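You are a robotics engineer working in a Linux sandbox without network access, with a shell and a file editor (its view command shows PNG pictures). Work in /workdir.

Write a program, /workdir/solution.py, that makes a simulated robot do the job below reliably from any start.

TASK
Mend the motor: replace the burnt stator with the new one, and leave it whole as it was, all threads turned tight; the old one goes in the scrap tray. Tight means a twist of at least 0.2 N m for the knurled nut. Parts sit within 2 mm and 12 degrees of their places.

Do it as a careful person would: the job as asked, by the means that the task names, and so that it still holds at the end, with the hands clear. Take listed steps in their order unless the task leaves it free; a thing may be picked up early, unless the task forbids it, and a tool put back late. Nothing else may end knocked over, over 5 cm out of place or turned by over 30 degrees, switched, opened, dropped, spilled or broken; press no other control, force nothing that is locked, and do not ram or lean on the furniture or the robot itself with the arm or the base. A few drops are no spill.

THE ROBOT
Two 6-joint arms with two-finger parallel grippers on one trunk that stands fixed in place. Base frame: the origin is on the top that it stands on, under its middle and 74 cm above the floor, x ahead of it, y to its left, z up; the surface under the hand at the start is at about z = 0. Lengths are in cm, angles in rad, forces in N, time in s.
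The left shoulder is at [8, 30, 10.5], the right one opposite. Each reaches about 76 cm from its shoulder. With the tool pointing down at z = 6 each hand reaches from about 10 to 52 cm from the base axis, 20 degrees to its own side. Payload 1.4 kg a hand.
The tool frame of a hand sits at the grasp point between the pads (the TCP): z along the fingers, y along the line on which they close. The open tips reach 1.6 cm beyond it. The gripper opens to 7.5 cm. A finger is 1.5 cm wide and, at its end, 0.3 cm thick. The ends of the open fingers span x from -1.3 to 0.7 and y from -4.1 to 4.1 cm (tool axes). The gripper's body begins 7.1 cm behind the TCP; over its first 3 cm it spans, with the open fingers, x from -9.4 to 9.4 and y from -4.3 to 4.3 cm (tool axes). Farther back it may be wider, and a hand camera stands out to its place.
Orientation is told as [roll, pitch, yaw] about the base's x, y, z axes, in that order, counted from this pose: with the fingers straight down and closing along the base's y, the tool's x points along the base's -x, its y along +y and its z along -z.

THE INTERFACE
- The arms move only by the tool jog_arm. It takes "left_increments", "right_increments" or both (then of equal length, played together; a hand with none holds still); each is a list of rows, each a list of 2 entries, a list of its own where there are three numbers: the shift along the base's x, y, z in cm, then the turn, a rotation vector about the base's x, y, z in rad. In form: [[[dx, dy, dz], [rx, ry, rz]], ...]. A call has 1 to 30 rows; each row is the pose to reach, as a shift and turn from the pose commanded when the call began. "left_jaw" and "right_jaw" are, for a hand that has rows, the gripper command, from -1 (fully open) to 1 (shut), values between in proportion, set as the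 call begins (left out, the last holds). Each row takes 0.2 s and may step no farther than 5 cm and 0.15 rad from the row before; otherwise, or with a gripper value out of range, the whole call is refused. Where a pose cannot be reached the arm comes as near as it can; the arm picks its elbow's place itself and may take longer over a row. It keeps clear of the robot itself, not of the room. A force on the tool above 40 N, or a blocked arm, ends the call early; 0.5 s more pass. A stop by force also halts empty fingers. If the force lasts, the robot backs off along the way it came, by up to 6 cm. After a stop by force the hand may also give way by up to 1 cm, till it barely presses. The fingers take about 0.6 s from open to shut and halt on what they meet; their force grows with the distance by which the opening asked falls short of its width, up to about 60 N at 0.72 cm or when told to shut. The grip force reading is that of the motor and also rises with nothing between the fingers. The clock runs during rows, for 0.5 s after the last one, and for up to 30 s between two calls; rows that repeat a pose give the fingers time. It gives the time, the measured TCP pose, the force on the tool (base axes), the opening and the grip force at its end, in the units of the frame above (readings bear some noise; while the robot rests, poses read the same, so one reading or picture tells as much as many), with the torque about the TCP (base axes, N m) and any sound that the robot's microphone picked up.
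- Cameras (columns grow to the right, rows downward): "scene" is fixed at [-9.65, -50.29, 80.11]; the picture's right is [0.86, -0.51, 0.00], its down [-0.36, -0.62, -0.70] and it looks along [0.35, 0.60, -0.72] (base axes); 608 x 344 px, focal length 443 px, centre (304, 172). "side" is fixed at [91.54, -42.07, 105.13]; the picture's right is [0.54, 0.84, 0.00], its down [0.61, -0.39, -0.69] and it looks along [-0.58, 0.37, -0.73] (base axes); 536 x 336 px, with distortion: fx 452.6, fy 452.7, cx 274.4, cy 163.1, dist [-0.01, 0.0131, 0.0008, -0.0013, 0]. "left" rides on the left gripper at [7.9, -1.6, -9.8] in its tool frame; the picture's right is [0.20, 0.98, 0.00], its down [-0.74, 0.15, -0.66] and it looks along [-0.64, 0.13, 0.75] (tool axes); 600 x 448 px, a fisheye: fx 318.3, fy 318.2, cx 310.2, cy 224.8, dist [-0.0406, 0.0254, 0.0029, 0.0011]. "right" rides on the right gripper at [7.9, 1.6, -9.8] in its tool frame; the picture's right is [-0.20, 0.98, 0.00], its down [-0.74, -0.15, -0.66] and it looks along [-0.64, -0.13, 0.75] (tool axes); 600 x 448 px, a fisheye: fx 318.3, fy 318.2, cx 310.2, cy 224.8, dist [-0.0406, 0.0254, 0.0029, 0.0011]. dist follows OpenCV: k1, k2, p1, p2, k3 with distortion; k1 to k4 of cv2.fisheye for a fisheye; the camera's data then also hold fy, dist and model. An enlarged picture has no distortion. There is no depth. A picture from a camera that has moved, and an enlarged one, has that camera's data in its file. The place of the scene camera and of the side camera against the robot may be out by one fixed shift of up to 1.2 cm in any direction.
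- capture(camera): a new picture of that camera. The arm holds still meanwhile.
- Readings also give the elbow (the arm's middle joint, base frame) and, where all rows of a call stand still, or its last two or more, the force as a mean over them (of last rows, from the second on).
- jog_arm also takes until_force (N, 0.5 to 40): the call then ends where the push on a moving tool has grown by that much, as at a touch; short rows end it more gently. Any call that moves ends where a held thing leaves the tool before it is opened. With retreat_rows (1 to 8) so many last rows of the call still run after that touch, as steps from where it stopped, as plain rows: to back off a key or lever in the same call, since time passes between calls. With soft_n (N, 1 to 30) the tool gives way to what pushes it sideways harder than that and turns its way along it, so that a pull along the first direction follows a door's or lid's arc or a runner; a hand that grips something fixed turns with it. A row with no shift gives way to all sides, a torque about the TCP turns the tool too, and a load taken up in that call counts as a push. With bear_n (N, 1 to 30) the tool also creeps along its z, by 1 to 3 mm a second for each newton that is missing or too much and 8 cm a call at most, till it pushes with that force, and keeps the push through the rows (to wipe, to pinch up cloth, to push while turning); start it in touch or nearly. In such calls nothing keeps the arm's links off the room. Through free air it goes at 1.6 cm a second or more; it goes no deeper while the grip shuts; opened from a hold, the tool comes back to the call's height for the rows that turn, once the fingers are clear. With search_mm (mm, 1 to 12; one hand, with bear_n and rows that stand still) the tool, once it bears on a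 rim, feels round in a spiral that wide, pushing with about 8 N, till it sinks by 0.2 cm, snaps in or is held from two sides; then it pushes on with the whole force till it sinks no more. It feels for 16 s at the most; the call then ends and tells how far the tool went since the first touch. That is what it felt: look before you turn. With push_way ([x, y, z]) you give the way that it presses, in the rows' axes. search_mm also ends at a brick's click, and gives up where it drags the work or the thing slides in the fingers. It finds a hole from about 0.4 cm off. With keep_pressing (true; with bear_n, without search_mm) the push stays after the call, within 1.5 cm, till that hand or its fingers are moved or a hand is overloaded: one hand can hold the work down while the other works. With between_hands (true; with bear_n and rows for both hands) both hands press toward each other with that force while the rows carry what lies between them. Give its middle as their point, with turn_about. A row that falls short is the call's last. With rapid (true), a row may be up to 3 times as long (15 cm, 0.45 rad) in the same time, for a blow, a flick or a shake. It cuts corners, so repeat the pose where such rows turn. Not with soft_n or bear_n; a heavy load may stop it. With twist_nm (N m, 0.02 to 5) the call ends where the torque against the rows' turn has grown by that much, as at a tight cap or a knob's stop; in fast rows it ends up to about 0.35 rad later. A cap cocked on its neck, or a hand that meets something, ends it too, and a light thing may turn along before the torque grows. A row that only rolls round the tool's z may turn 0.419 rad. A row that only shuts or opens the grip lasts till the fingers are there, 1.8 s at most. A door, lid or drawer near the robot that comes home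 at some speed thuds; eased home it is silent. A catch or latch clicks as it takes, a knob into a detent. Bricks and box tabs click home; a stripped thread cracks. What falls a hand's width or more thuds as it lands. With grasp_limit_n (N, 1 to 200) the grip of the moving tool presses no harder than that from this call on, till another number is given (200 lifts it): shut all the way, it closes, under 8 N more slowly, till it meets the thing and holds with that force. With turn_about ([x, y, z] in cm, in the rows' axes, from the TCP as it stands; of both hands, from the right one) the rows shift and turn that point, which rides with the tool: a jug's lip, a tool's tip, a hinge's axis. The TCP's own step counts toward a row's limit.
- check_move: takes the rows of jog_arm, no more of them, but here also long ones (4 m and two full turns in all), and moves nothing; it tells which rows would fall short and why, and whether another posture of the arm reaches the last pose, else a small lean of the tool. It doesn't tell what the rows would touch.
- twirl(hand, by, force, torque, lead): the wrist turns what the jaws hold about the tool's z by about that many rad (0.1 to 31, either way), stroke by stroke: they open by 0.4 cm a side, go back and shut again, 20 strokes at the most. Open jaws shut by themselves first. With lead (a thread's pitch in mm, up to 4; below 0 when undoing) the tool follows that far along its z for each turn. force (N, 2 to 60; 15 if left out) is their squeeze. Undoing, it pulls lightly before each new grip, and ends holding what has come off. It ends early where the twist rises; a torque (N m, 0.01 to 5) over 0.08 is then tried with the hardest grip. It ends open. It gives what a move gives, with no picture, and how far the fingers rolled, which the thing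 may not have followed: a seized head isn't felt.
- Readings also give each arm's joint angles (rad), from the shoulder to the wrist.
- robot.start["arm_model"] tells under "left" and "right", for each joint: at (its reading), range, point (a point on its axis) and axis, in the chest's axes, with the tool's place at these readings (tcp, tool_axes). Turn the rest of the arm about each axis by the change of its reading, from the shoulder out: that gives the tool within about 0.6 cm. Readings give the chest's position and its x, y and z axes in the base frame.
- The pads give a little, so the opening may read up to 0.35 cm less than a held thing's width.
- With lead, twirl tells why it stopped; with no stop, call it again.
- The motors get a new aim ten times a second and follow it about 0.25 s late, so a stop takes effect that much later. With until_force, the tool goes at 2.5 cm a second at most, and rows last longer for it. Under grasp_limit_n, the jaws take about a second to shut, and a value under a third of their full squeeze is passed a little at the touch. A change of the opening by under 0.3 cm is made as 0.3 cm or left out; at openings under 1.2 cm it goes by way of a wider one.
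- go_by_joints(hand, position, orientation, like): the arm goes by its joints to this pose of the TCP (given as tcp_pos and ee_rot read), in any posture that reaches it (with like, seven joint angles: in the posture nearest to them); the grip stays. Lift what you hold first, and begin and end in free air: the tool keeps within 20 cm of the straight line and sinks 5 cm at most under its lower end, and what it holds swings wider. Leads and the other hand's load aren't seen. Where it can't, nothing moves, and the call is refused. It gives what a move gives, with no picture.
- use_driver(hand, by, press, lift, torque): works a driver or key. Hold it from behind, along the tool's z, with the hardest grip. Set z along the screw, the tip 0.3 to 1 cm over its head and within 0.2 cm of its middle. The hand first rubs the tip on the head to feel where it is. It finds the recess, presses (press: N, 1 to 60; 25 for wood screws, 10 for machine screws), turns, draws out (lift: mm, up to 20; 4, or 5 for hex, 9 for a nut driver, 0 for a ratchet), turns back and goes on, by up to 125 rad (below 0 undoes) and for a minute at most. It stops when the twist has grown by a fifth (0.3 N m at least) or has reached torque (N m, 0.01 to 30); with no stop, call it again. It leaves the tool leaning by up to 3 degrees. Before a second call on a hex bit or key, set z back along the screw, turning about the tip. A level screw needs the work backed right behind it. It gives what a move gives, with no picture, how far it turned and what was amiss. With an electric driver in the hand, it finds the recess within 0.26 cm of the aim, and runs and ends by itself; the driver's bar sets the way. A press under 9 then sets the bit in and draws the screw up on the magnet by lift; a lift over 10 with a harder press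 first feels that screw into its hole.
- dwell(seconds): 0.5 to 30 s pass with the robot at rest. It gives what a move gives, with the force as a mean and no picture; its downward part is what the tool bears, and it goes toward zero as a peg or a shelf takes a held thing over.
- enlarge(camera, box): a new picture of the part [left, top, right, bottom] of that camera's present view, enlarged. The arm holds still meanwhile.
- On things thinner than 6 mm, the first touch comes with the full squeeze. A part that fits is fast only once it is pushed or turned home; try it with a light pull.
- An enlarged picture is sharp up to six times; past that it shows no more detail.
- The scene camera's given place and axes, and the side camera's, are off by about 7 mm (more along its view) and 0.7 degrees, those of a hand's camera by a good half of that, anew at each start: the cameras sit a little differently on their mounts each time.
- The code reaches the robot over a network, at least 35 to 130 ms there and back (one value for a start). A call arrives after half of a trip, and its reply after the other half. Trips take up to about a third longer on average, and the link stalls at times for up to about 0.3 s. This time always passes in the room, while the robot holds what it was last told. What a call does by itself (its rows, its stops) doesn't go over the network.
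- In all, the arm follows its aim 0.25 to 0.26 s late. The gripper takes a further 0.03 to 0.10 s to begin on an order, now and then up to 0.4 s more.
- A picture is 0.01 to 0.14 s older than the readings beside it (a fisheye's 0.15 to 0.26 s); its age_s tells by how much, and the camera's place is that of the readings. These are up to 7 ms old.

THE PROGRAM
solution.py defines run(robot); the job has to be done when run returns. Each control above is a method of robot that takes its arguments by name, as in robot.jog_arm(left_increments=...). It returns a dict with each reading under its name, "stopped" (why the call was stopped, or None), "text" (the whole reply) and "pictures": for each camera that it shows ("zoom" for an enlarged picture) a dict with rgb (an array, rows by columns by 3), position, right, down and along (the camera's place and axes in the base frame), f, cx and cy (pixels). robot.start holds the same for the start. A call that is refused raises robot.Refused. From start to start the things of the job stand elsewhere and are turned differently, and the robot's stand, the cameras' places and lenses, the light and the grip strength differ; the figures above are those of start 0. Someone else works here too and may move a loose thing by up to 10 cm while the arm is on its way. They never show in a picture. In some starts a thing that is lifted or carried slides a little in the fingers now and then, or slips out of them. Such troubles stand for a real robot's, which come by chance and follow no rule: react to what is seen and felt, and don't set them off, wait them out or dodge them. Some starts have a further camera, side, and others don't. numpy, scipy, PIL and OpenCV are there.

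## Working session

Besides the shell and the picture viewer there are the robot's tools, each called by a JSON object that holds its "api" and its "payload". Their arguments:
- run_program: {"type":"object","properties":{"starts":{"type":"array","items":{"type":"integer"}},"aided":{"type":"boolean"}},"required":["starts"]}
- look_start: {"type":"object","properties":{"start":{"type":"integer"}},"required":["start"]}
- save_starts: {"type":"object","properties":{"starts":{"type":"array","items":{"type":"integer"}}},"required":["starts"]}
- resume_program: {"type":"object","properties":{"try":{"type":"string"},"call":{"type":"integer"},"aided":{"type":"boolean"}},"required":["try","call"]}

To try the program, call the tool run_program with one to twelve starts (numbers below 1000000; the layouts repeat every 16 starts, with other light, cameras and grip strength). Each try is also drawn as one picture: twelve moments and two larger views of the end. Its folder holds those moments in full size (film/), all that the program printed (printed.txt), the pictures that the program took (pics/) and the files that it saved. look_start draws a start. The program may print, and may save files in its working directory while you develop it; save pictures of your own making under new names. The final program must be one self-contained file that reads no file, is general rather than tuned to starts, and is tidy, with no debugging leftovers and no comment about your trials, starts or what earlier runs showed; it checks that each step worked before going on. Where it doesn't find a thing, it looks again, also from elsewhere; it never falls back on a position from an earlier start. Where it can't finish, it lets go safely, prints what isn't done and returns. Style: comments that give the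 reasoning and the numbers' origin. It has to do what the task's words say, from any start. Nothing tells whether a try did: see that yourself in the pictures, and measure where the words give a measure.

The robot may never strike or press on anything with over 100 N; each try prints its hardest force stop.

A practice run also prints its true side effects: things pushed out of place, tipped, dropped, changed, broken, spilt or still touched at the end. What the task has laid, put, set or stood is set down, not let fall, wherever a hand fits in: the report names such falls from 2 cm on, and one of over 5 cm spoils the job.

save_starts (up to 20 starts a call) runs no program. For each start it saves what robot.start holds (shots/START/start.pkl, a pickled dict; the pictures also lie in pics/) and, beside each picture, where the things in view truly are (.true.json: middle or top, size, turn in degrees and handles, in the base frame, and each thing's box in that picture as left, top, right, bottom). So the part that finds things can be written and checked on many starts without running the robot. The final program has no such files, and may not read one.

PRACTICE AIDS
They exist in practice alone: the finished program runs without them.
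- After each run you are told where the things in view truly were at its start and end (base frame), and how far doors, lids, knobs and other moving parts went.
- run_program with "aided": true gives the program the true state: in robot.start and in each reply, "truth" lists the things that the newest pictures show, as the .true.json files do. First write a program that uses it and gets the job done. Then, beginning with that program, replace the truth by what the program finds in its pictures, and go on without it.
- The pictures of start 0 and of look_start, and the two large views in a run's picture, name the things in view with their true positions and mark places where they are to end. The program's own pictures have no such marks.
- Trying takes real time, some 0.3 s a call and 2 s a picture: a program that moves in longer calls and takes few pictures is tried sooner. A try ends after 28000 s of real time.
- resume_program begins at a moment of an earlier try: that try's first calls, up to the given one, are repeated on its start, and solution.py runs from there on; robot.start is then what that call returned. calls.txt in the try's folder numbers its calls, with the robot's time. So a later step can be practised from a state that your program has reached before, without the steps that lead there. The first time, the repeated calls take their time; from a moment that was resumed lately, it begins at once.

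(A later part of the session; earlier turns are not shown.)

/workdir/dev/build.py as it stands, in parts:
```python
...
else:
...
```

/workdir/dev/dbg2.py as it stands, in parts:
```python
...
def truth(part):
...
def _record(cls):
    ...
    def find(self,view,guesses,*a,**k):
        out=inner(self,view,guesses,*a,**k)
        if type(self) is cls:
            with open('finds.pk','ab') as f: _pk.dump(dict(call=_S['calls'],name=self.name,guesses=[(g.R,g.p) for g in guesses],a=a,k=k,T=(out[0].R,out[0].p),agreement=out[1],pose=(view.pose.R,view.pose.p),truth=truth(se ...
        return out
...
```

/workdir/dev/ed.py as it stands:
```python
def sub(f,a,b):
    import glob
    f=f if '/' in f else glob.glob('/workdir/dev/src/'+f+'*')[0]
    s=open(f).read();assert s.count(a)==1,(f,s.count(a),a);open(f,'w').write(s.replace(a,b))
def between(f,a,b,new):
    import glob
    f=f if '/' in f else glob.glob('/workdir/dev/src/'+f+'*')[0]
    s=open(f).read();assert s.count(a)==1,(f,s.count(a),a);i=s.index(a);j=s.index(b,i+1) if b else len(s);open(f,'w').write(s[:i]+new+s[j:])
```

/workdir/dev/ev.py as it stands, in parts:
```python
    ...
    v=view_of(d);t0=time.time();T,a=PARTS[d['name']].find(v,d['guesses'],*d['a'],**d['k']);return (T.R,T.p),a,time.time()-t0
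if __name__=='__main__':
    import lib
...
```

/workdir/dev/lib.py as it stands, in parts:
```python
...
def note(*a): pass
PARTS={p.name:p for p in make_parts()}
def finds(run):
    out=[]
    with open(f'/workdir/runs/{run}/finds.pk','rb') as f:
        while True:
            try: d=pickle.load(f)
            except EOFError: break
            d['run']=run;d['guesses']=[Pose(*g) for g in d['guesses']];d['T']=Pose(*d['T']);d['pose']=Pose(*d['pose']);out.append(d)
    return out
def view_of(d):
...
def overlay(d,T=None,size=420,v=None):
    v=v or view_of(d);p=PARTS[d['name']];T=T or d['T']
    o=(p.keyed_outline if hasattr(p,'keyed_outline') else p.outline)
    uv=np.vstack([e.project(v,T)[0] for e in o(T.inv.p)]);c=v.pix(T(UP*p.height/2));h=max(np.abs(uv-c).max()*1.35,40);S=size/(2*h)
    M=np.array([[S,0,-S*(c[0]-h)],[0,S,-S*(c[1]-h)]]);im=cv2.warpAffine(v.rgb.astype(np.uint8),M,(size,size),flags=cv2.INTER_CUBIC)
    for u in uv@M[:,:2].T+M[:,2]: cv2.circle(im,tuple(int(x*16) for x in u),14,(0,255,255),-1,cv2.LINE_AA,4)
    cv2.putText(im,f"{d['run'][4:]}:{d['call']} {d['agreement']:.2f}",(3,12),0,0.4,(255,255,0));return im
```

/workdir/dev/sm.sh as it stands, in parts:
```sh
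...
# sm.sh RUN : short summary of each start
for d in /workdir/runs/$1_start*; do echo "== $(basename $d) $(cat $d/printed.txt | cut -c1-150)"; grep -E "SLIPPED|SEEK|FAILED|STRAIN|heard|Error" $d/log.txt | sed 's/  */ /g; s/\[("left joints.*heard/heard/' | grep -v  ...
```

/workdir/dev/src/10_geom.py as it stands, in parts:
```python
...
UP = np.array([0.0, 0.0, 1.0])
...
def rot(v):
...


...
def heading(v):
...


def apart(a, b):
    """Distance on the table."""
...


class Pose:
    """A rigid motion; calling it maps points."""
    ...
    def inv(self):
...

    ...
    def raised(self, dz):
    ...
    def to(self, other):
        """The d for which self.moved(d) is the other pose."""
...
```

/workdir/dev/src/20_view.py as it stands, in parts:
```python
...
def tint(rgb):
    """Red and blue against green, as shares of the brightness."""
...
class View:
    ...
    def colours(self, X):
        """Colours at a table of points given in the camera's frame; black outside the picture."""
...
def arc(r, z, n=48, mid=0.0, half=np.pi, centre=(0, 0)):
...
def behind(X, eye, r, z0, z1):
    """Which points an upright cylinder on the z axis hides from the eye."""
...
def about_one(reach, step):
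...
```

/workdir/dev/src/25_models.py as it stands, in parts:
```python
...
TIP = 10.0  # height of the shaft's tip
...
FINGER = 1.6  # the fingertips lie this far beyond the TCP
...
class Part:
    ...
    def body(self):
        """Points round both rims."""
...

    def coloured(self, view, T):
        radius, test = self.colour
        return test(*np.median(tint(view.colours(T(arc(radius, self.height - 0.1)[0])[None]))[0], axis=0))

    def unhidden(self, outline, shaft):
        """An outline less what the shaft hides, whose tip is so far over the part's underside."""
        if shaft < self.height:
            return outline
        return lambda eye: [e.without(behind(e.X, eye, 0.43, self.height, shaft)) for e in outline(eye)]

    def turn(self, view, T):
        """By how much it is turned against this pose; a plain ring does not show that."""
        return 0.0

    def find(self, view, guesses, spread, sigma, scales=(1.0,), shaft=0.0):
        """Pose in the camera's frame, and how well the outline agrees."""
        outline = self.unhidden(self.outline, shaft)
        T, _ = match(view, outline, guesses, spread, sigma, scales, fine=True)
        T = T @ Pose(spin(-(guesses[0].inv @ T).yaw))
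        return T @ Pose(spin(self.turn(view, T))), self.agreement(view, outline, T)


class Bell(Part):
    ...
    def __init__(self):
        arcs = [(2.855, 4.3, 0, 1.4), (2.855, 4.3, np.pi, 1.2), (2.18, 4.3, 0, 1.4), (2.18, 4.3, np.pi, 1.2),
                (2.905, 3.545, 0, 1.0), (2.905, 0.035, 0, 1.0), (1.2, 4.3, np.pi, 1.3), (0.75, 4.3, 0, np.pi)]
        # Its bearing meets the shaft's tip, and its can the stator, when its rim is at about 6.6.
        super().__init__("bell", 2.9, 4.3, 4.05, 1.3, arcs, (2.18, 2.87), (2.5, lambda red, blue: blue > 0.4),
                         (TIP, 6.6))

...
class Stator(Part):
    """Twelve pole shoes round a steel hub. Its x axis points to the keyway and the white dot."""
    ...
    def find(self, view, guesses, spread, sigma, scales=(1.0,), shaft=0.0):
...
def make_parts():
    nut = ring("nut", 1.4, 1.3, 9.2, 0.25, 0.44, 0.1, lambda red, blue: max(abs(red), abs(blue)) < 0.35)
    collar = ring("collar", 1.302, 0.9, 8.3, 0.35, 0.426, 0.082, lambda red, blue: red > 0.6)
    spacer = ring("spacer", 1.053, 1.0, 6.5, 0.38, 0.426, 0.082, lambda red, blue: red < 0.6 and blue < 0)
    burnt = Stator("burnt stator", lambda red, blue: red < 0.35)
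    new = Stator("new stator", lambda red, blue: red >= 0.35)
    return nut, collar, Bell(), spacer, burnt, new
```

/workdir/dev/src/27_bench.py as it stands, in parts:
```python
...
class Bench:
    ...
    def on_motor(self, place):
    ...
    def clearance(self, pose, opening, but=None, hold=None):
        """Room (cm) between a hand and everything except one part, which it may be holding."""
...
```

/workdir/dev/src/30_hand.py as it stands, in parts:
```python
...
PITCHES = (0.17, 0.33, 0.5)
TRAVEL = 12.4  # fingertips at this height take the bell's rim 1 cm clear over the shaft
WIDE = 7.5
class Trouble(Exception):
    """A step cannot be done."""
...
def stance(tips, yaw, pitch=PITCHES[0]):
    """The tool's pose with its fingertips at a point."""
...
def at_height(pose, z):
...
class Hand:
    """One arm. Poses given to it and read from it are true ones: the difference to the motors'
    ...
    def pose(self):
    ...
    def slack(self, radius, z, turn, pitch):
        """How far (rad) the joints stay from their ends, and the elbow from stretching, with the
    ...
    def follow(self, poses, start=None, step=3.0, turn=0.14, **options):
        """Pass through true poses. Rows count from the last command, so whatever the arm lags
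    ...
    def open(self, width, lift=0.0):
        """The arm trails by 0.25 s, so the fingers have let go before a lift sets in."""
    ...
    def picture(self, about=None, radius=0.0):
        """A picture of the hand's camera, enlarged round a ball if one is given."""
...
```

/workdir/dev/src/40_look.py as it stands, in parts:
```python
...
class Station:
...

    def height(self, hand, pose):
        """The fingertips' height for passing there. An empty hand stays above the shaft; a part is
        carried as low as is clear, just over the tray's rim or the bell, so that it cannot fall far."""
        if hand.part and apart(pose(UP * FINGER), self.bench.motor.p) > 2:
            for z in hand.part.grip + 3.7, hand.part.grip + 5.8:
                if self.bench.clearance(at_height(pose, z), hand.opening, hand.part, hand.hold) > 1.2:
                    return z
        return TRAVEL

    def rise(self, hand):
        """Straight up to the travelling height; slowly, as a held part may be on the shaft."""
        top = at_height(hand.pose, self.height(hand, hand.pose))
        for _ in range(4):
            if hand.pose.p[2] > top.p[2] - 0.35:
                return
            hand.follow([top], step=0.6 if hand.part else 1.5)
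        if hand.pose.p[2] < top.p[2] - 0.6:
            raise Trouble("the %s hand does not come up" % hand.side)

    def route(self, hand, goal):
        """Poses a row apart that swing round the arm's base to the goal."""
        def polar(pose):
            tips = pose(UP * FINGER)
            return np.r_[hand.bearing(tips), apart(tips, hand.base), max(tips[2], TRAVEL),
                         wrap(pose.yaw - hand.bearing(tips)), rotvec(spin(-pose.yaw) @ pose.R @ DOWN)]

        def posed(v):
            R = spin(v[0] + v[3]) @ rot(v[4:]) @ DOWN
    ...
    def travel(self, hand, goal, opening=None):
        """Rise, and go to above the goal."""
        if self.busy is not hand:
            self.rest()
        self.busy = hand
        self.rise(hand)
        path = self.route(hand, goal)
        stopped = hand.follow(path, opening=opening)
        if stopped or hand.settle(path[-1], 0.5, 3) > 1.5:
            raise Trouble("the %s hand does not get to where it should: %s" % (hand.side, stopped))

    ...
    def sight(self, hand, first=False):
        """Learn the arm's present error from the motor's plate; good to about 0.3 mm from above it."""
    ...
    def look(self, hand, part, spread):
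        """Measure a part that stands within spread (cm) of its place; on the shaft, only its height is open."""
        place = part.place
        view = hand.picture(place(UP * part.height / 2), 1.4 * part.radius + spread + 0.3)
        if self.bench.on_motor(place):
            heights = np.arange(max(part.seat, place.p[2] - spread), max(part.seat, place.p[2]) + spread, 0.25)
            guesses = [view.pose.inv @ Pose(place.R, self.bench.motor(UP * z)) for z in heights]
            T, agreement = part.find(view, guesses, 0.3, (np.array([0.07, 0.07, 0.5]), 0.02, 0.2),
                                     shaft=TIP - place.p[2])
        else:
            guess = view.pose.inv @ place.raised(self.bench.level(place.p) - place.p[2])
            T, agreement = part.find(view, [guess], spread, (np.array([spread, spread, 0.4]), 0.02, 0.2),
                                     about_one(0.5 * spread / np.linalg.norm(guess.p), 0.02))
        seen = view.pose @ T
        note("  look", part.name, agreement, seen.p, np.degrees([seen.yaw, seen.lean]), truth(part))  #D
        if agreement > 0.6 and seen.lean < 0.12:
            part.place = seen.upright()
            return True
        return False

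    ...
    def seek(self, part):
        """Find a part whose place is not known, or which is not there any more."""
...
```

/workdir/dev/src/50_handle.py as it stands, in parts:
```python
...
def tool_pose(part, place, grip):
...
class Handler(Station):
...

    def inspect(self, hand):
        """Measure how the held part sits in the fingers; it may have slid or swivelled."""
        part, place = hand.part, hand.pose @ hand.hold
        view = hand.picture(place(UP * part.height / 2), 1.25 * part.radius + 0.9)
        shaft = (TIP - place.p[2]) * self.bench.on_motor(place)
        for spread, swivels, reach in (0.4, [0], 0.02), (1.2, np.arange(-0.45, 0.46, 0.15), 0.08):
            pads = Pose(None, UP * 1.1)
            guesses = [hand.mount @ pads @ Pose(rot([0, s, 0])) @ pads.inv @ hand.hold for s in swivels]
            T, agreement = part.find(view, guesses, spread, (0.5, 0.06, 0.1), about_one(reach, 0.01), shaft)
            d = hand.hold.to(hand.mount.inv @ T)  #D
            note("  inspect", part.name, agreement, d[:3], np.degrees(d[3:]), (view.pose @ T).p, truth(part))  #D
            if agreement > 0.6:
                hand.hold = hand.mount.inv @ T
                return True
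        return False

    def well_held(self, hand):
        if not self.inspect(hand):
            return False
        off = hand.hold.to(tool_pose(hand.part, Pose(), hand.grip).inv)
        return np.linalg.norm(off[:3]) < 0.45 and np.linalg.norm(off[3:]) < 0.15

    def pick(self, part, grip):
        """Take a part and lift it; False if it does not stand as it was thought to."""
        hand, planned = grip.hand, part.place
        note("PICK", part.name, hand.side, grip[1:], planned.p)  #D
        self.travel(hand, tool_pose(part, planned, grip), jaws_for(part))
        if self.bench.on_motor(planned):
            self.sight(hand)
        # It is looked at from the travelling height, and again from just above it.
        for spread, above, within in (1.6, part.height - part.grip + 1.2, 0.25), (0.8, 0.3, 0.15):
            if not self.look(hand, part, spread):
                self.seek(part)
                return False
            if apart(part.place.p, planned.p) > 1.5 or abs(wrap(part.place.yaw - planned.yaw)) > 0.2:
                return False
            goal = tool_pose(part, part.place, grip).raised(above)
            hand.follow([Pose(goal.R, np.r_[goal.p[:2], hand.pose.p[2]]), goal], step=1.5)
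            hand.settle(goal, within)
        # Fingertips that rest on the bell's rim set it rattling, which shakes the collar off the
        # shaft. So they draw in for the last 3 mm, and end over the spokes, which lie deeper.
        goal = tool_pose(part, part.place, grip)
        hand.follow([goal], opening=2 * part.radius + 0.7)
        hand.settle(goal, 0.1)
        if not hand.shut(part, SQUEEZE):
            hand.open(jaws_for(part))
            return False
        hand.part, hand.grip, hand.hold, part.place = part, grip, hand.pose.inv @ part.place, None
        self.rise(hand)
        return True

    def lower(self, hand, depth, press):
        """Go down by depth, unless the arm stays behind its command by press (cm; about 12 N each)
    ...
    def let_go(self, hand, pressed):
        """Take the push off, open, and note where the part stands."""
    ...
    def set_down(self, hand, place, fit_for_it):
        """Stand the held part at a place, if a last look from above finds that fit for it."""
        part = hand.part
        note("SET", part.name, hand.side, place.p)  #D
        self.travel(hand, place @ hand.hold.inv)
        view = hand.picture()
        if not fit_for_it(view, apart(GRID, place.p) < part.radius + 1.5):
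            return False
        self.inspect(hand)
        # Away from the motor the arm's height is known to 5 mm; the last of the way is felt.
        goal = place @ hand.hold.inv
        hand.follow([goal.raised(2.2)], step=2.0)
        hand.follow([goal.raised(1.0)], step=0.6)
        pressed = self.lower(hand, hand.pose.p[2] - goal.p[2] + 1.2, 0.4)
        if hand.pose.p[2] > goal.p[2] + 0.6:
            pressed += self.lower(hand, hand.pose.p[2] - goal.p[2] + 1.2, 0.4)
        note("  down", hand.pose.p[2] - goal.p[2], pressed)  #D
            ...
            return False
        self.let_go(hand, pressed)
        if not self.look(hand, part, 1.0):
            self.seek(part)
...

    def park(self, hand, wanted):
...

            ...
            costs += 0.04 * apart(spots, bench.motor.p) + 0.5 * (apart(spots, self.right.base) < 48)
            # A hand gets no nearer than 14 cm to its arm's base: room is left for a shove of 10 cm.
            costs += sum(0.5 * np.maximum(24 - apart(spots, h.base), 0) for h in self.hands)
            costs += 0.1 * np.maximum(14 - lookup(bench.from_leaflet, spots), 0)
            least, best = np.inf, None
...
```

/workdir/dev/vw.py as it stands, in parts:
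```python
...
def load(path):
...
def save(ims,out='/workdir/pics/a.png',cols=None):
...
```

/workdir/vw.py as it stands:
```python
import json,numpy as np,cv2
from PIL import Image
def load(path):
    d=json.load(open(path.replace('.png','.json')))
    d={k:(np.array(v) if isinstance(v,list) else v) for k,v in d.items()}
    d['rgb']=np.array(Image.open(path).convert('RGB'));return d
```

```bash
cd /workdir/dev; cat > ev2.py <<'EOF'
"""on-shaft fits with other search settings"""
from lib import *
import multiprocessing as mp
def one(d):
    v=view_of(d);out=[]
    G=d['guesses'];a=G[0];top=(a.inv@G[-1]).p[2]
    for spread,step in ((0.3,0.25),(0.18,0.125),(0.1,0.125)):
        gs=[a@Pose(None,UP*z) for z in np.arange(0,top+0.01,step)]
        T,ag=PARTS[d['name']].find(v,gs,spread,*d['a'][1:],**d['k']);out+=[ag,(d['pose']@T).p[2]]
    return out
if __name__=='__main__':
    runs=[os.path.basename(r) for a in sys.argv[2:] for r in sorted(glob.glob('/workdir/runs/'+a))]
    F=[d for r in runs for d in finds(r) if d['name'] in sys.argv[1].split(',') and np.ndim(d['a'][1][0]) and d['a'][1][0][0]<0.1]
    F=[d for i,d in enumerate(F) if i%int(os.environ.get('S',1))==0 or d['agreement']<0.75]
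    cv2.setNumThreads(1)
    with mp.Pool(2) as p: R=np.array(p.map(one,F))
    for n in sys.argv[1].split(','):
        m=np.array([d['name']==n and 'z' in d['truth'] for d in F]);tz=np.array([float(re.findall(r'z([-\d.]+)',d['truth'])[0]) for d,k in zip(F,m) if k])
        for j in range(3):
            ag,dz=R[m,2*j],R[m,2*j+1]-tz
            print(n,j,m.sum(),np.percentile(ag,(0,2,10,50)),'dz',np.percentile(dz,(0,10,50,90,100)),[(d['run'][4:],d['call']) for d,k,a in zip(F,m,R[:,2*j]) if k and a<0.65])
EOF
time S=2 python3 ev2.py collar,spacer '016*' '021*'
```

```text
collar 0 40 [0.   0.   0.   0.81] dz [-0.16 -0.1   0.    1.13  7.67] [('start208', 172), ('start208', 178), ('start208', 181), ('start208', 184), ('start218', 173), ('start208', 162), ('start223', 175)]
collar 1 40 [0.   0.   0.   0.81] dz [-0.24 -0.11 -0.01  1.03  7.65] [('start208', 172), ('start208', 178), ('start208', 181), ('start208', 184), ('start208', 162), ('start223', 175)]
collar 2 40 [0.   0.   0.   0.82] dz [-0.24 -0.1   0.    1.33  7.65] [('start208', 172), ('start208', 178), ('start208', 181), ('start208', 184), ('start208', 162), ('start223', 172), ('start223', 175)]
spacer 0 40 [0.77 0.79 0.81 0.85] dz [-0.27 -0.09  0.03  0.09  0.19] []
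spacer 1 40 [0.79 0.79 0.81 0.85] dz [-0.14 -0.09  0.02  0.08  0.16] []
spacer 2 40 [0.52 0.66 0.8  0.85] dz [-0.25 -0.1   0.02  0.08  0.16] [('start209', 271)]
real	0m23.393s
user	0m45.174s
sys	0m0.772s
```

```bash
cd /workdir/dev; sed -n '/STEP take off the collar/,/SEEK/p' ../runs/021_start223/log.txt | sed 's/  */ /g; s/\[("left joints.*//; s/ T \[[^]]*\]//' | cut -c1-150 | tail -8; python3 - <<'EOF'
from lib import *
ims=[]
for r,c in (('021_start223',172),('021_start223',175),('021_start208',162)):
    d=[d for d in finds(r) if d['call']==c][-1];ims.append(overlay(d,d['guesses'][0]))
save(ims,cols=3)
EOF
```

```text
[169 269s] jog l 7 [ 0.01 -0. 10.15] tips [34.23 29.98 12.67] yaw 0 lag [-0.04 0.04 0.34] F [-2.1, -1.0, -2.1] o 4.45 
[170 271s] jog l 6 [ 1.91 -12.73 -0.27] tips [35.85 17.37 12.77] yaw -32 lag [ 0.06 -0.07 -0.02] F [-6.2, 2.1, -3.8] o 4.45 
[171 271s] sight 0.86 [ 0.22 0.08 -0.06] [-0.86 0.1 0.7 ]
[172 271s] look collar 0.73 [36.08 17.61 8.29] [178.08 0.33] | true [36.0, 18.0] z8.35 y-90.0 t0
[173 272s] jog l 3 [-0.08 0.19 -2.32] tips [36.05 17.48 10.63] yaw -32 lag [-0.01 0.08 -0.27] F [2.0, 0.4, 2.2] o 4.45 
[174 273s] jog l 1 [ 0.03 0.12 -0.24] tips [36.08 17.58 10.41] yaw -32 lag [-0.01 0.1 -0.29] F [0.4, 0.3, 0.7] o 4.45 
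[175 273s] look collar 0.00 [35.83 17.09 8.66] [178.08 0.9 ] | true [36.0, 18.0] z8.35 y-90.0 t0
[175 273s] SEEK collar [36.08 17.61 8.29]
```

View /workdir/pics/a.png

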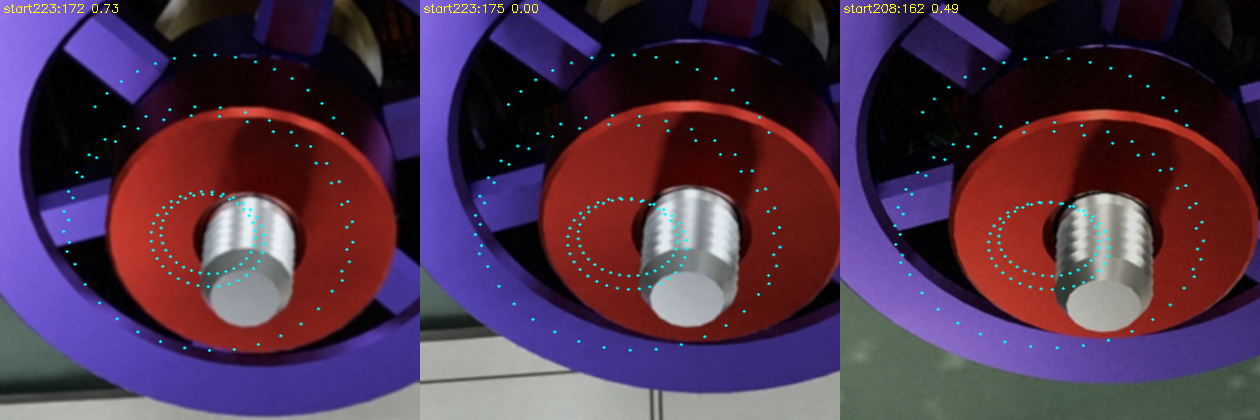

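```bash
cd /workdir/dev; cat > /tmp/c.py <<'EOF'
from lib import *
import multiprocessing as mp
def one(d):
    v=view_of(d);T=d['T']
    w=v.colours(T(arc(1.65,2.1)[0])[None])[0];h=v.colours(T(arc(0.99,2.2)[0])[None])[0]
    tw,th=np.median(tint(w),axis=0),np.median(tint(h),axis=0)
    return tw[0],th[0],tw[1],th[1],np.median(w.mean(1)),np.median(h.mean(1)),np.median(w[:,0]-w[:,1]),np.percentile(tint(w)[:,0],30)
runs=[os.path.basename(r) for a in ('016*','021*','014*') for r in sorted(glob.glob('/workdir/runs/'+a))]
F=[d for r in runs for d in finds(r) if 'stator' in d['name'] and (d['agreement']>0.7 or (d['run'],d['call'])==('021_start217',729))]
F=[d for i,d in enumerate(F) if i%2==0 or d['agreement']<0.7 or d['call']>600]
with mp.Pool(2) as p: R=np.array(p.map(one,F))
for n in('burnt','new'):
    A=R[[n in d['name'] for d in F]]
    print(n,len(A))
    for name,x in (('red',A[:,0]),('red-hub',A[:,0]-A[:,1]),('hub',A[:,1]),('light',A[:,4]),('light/hub',A[:,4]/A[:,5]),('r-g',A[:,6]),('(r-g)/hub',A[:,6]/A[:,5]),('p30',A[:,7])): print('  ',name,np.percentile(x,(0,1,5,50,95,99,100)))
EOF
cp /tmp/c.py c.py; python3 c.py
```

```text
burnt 180
   red [0.01 0.02 0.05 0.13 0.22 0.3  0.36]
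   red-hub [0.08 0.09 0.1  0.14 0.18 0.22 0.25]
   hub [-0.11 -0.1  -0.07 -0.01  0.06  0.14  0.14]
   light [ 7.25  8.35 12.08 22.37 35.29 45.02 47.34]
   light/hub [0.06 0.07 0.08 0.15 0.24 0.28 0.29]
   r-g [ 0.09  0.51  1.13  3.91  8.44 10.61 12.39]
   (r-g)/hub [0.   0.   0.01 0.03 0.06 0.09 0.1 ]
   p30 [-0.05 -0.03 -0.    0.07  0.16  0.24  0.27]
new 267
   red [0.44 0.46 0.5  0.61 0.72 0.77 0.82]
   red-hub [0.54 0.55 0.56 0.61 0.7  0.73 0.73]
   hub [-0.11 -0.1  -0.07 -0.01  0.06  0.09  0.14]
   light [24.07 25.14 27.16 37.64 64.6  79.17 95.59]
   light/hub [0.17 0.17 0.18 0.32 0.5  0.61 0.65]
   r-g [20.48 23.23 25.62 35.92 54.19 62.68 72.09]
   (r-g)/hub [0.14 0.15 0.16 0.28 0.48 0.55 0.59]
   p30 [0.36 0.37 0.4  0.51 0.6  0.67 0.71]
```

```bash
cd /workdir/dev; python3 - <<'EOF'
from lib import *
import pickle
class R: pass
r=R();r.start=pickle.load(open(sorted(glob.glob('/workdir/shots/*/start.pkl'))[0],'rb'))
h=Hand(r,'left')
for rad in (26,32,37,40):
    for turn in (0,0.6,1.2,1.6):
        print(rad,turn,[round(h.slack(rad,z,turn,0.17),2) for z in (12.4,13.5,14.5,15.5,16.5,17.5)])
EOF
```

```text
26 0 [np.float64(0.31), np.float64(0.27), np.float64(0.23), np.float64(0.19), np.float64(0.15), np.float64(0.11)]
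26 0.6 [np.float64(0.29), np.float64(0.24), np.float64(0.2), np.float64(0.16), np.float64(0.12), np.float64(0.08)]
26 1.2 [np.float64(0.21), np.float64(0.17), np.float64(0.13), np.float64(0.09), np.float64(0.05), np.float64(0.01)]
26 1.6 [np.float64(0.14), np.float64(0.1), np.float64(0.06), np.float64(0.02), np.float64(-0.02), np.float64(-0.06)]
32 0 [np.float64(0.3), np.float64(0.25), np.float64(0.21), np.float64(0.17), np.float64(0.13), np.float64(0.08)]
32 0.6 [np.float64(0.27), np.float64(0.22), np.float64(0.18), np.float64(0.14), np.float64(0.1), np.float64(0.06)]
32 1.2 [np.float64(0.19), np.float64(0.15), np.float64(0.11), np.float64(0.06), np.float64(0.02), np.float64(-0.02)]
32 1.6 [np.float64(0.13), np.float64(0.08), np.float64(0.04), np.float64(-0.0), np.float64(-0.05), np.float64(-0.09)]
37 0 [np.float64(0.24), np.float64(0.19), np.float64(0.15), np.float64(0.1), np.float64(0.05), np.float64(-0.0)]
37 0.6 [np.float64(0.21), np.float64(0.16), np.float64(0.12), np.float64(0.07), np.float64(0.02), np.float64(-0.03)]
37 1.2 [np.float64(0.13), np.float64(0.08), np.float64(0.04), np.float64(-0.01), np.float64(-0.06), np.float64(-0.11)]
37 1.6 [np.float64(0.06), np.float64(0.02), np.float64(-0.03), np.float64(-0.07), np.float64(-0.12), np.float64(-0.17)]
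40 0 [np.float64(0.17), np.float64(0.12), np.float64(0.07), np.float64(0.02), np.float64(-0.04), np.float64(-0.11)]
40 0.6 [np.float64(0.14), np.float64(0.09), np.float64(0.04), np.float64(-0.01), np.float64(-0.07), np.float64(-0.14)]
40 1.2 [np.float64(0.07), np.float64(0.01), np.float64(-0.04), np.float64(-0.09), np.float64(-0.15), np.float64(-0.22)]
40 1.6 [np.float64(-0.0), np.float64(-0.05), np.float64(-0.1), np.float64(-0.16), np.float64(-0.22), np.float64(-0.29)]
```

```bash
cd /workdir/dev; python3 - <<'EOF'
from ed import *
# stator colour and key
sub('25','''    def coloured(self, view, T):
        radius, test = self.colour
        return test(*np.median(tint(view.colours(T(arc(radius, self.height - 0.1)[0])[None]))[0], axis=0))
''','''    def tint_at(self, view, T, radius):
        return np.median(tint(view.colours(T(arc(radius, self.height - 0.1)[0])[None]))[0], axis=0)

    def coloured(self, view, T):
        radius, test = self.colour
        return test(*self.tint_at(view, T, radius))
''')
sub('25','''    def turn(self, view, T):
        """By how much''','''    def turn(self, view, T, shaft):
        """By how much''')
sub('25','self.turn(view, T))), self','self.turn(view, T, shaft))), self')
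sub('25','''    def turn(self, view, T):
        X = arc(1.7''','''    def turn(self, view, T, shaft):
        X = arc(1.7''')
between('25','''    def turn(self, view, T):
        """The key's''','''    def find(self, view, guesses, spread, sigma, scales=(1.0,), shaft=0.0):
        first''','''    def coloured(self, view, T):
        """The windings' tint is taken against the steel hub's, which cancels any colour cast."""
        radius, test = self.colour
        return test(*self.tint_at(view, T, radius) - self.tint_at(view, T, 1.0))

    def turn(self, view, T, shaft):
        """The key's side is where the dot is white all over and the hub, at the keyway, is dark.
        The shaft's tip is white too, so what lies behind it is left out."""
        X = np.array([arc(2.045, 2.19, 180, np.pi, centre=c)[0] for c in arc(0.14, 0, 6)[0]])
        dot = np.sort(view.colours(T(X)).min(2), axis=0)[:3].mean(0)
        if shaft > self.height:
            dot *= ~behind(X.mean(0), T.inv.p, 0.55, self.height, shaft + 0.2)
        keyway = view.colours(T(arc(0.93, 2.2, 180, np.pi)[0][None]))[0].mean(1)
        return ((dot - 0.5 * keyway).argmax() + 0.5) * np.pi / 90

''')
sub('25','''    burnt = Stator("burnt stator", lambda red, blue: red < 0.35)
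    new = Stator("new stator", lambda red, blue: red >= 0.35)''','''    # Burnt windings read up to 0.25 in red, bright copper from 0.54 on.
    burnt = Stator("burnt stator", lambda red, blue: red < 0.4)
    new = Stator("new stator", lambda red, blue: red >= 0.4)''')
sub('25','4.3, 4.05, 1.3, arcs','4.3, 4.05, 0.7, arcs')
sub('30',"TRAVEL = 12.4  # fingertips at this height take the bell's rim 1 cm clear over the shaft","TRAVEL = 12.4  # height of the fingertips on their way: 2.4 cm over the shaft, and within reach")
between('40','    def height(self, hand, pose):','    def route(self','''    def height(self, hand, pose):
        """The fingertips' height for passing there. An empty hand stays above the shaft; a part is
        carried as low as is clear, just over the tray's rim or the bell, so that it cannot fall far."""
        part = hand.part
        if not part:
            return TRAVEL
        hang = pose(UP * FINGER)[2] - (pose @ hand.hold)(part.body())[:, 2].min()
        spare = max(1.2, 0.55 * part.height)  # it may slide in the fingers by half of its height
        if apart(pose(UP * FINGER), self.bench.motor.p) > 2:
            for z in hang + 3.7, hang + 5.8:
                if self.bench.clearance(at_height(pose, z), hand.opening, part, hand.hold) > spare:
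                    return z
        return max(TRAVEL, TIP + hang + spare)

    def rise(self, hand):
        """Straight up to the travelling height; slowly, as a held part may be on the shaft."""
        top = at_height(hand.pose, self.height(hand, hand.pose))
        for _ in range(8):
            if hand.pose.p[2] > top.p[2] - 0.35:
                return
            hand.follow([top], step=0.6 if hand.part else 1.5)
        if hand.pose.p[2] < top.p[2] - 1:
            raise Trouble("the %s hand does not come up" % hand.side)

''')
sub('40','''        stopped = hand.follow(path, opening=opening)''','''        # Two more rows at the end let the arm come to rest, as a picture is 0.2 s older than its readings.
        stopped = hand.follow(path + 2 * path[-1:], opening=opening)''')
sub('40','''max(part.seat, place.p[2]) + spread, 0.25)''','''max(part.seat, place.p[2]) + spread, 0.15)''')
between('50','    def inspect(self, hand):','    def pick(self','''    def inspect(self, hand):
        """Measure how the held part sits in the fingers: as before, or else slid down or swivelled."""
        part, pads = hand.part, Pose(None, UP * 1.1)
        meant = tool_pose(part, Pose(), hand.grip).inv
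        others = [pads @ Pose(rot([0, swivel, 0])) @ pads.inv @ meant @ Pose(None, -UP * slide)
                  for swivel in (0, -0.15, 0.15, -0.3, 0.3, -0.5, 0.5) for slide in np.arange(-0.4, part.height, 0.4)]
        place = hand.pose @ hand.hold
        shaft = (TIP - place.p[2]) * self.bench.on_motor(place)
        for holds, margin, spread in ([hand.hold], 0.9, 0.4), (others, 0.9 + 0.5 * part.height, 0.7):
            view = hand.picture((hand.pose @ holds[0])(UP * part.height / 2), 1.25 * part.radius + margin)
            T, agreement = part.find(view, [hand.mount @ hold for hold in holds], spread, (0.5, 0.06, 0.1),
                                     about_one(0.02, 0.01) if len(holds) == 1 else [1], shaft)
            d = hand.hold.to(hand.mount.inv @ T)  #D
            note("  inspect", part.name, agreement, d[:3], np.degrees(d[3:]), (view.pose @ T).p, truth(part))  #D
            if agreement > 0.6:
                hand.hold = hand.mount.inv @ T
                return True
        return False

    def well_held(self, hand):
        """Whether the part sits as it was meant to. If that is not seen, it is taken to hang low."""
        part, meant = hand.part, tool_pose(hand.part, Pose(), hand.grip).inv
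        if not self.inspect(hand):
            hand.hold = meant @ Pose(None, UP * (part.grip - part.height))
        off = hand.hold.to(meant)
        return np.linalg.norm(off[:3]) < 0.45 and np.linalg.norm(off[3:]) < 0.15

''')
sub('50','''        if self.bench.on_motor(planned):
            self.sight(hand)
''','')
sub('50','''            if not self.look(hand, part, spread):
                self.seek(part)
                return False
            if apart''','''            if self.bench.on_motor(planned):
                self.sight(hand)
            if not self.look(hand, part, spread):
                self.seek(part)
                return False
            if apart''')
between('50','''        self.inspect(hand)
        # Away''','''        self.let_go(hand, pressed)
        if not self.look''','''        self.well_held(hand)
        # Away from the motor the arm's height is known to 5 mm; the last of the way is felt.
        goal = place @ hand.hold.inv
        hand.follow([goal.raised(2.2)], step=2.0)
        hand.follow([goal.raised(1.0)], step=0.6)
        pressed = self.lower(hand, hand.pose(UP * FINGER)[2] - place.p[2] + 0.9, 0.4)
        if hand.pose.p[2] > goal.p[2] + 0.6:
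            pressed += self.lower(hand, hand.pose(UP * FINGER)[2] - place.p[2] + 0.9, 0.4)
        note("  down", hand.pose.p[2] - goal.p[2], pressed)  #D
        if pressed < 0.35 or hand.pose.p[2] > goal.p[2] + 1.1:
            return False
''')
sub('50','''            # A hand gets no nearer than 14 cm to its arm's base: room is left for a shove of 10 cm.
            costs += sum(0.5 * np.maximum(24 - apart(spots, h.base), 0) for h in self.hands)
''','''            # A hand gets no nearer than 14 cm to an arm's base, 10 to the robot's pole and 4 to the
            # leaflet; beyond that, room is left for a shove of 10 cm.
            costs += sum(0.5 * np.maximum(24 - apart(spots, h.base), 0) for h in self.hands)
            costs += 0.2 * np.maximum(20 - apart(spots, [0, 0]), 0)
''')
EOF
python3 build.py dev; cat > /tmp/t.py <<'EOF'
from lib import *
# second tier on the recorded pictures of slid parts
for r,c in (('021_start225',498),('021_start225',515),('016_start209',317),('016_start209',335),('021_start224',681),('013_start12',650)):
    d=[d for d in finds(r) if d['call']==c][0];p=PARTS[d['name']];v=view_of(d);g=d['guesses'][0]
    tool=g@stance(UP*(1.3 if p.name=='bell' else p.grip),0)   # nominal tool pose for twelfths 0
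    k=np.round((heading(g.inv.p)+np.pi)/(np.pi/6));tool=g@stance(UP*(1.3 if p.name=='bell' else p.grip),k*np.pi/6);meant=tool.inv@g;pads=Pose(None,UP*1.1)
    others=[tool@pads @ Pose(rot([0, swivel, 0])) @ pads.inv @ meant @ Pose(None, -UP * slide) for swivel in (0, -0.15, 0.15, -0.3, 0.3, -0.5, 0.5) for slide in np.arange(-0.4, p.height, 0.4)]
    t=time.time();T,a=p.find(v,others,0.7,(0.5,0.06,0.1),[1],d['a'][3]);print(r,c,p.name,round(a,2),(g.inv@T).p,np.degrees((g.inv@T).lean),round(time.time()-t,1),'s')
for r,c in (('016_start213',387),('016_start217',376),('021_start217',729)):
    d=[d for d in finds(r) if d['call']==c][0];T,a=PARTS[d['name']].find(view_of(d),d['guesses'],*d['a'],**d['k']);print(r,c,round(a,2),np.degrees((d['guesses'][0].inv@T).yaw))
EOF
cp /tmp/t.py t.py; python3 t.py
```

```text
1715 linesTraceback (most recent call last):
  File "/workdir/dev/t.py", line 4, in <module>
    d=[d for d in finds(r) if d['call']==c][0];p=PARTS[d['name']];v=view_of(d);g=d['guesses'][0]
      ~~~~~~~~~~~~~~~~~~~~~~~~~~~~~~~~~~~~~^^^
IndexError: list index out of range
```

```bash
cd /workdir/dev; sed -i 's/if type(self) is cls:/if (type(self) is Stator)==(cls is Stator):/' dbg2.py; sed -i "s/('021_start225',498),('021_start225',515),//" t.py; python3 t.py; python3 build.py dev
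```

```text
016_start209 317 burnt stator 1.0 [-0.   -0.14 -1.69] 0.787194842002017 0.2 s
016_start209 335 burnt stator 0.98 [-0.  -0.2 -1.6] 1.4436123745507232 0.2 s
021_start224 681 nut 0.9 [ 0.05 -0.02 -1.07] 1.3180921840284396 0.3 s
013_start12 650 nut 0.84 [-0.14 -0.    0.04] 7.316143531085795 0.3 s
016_start213 387 0.97 0.03239303258274189
016_start217 376 0.93 -0.005520808691466635
021_start217 729 0.87 0.3986929067703832
1715 lines
```

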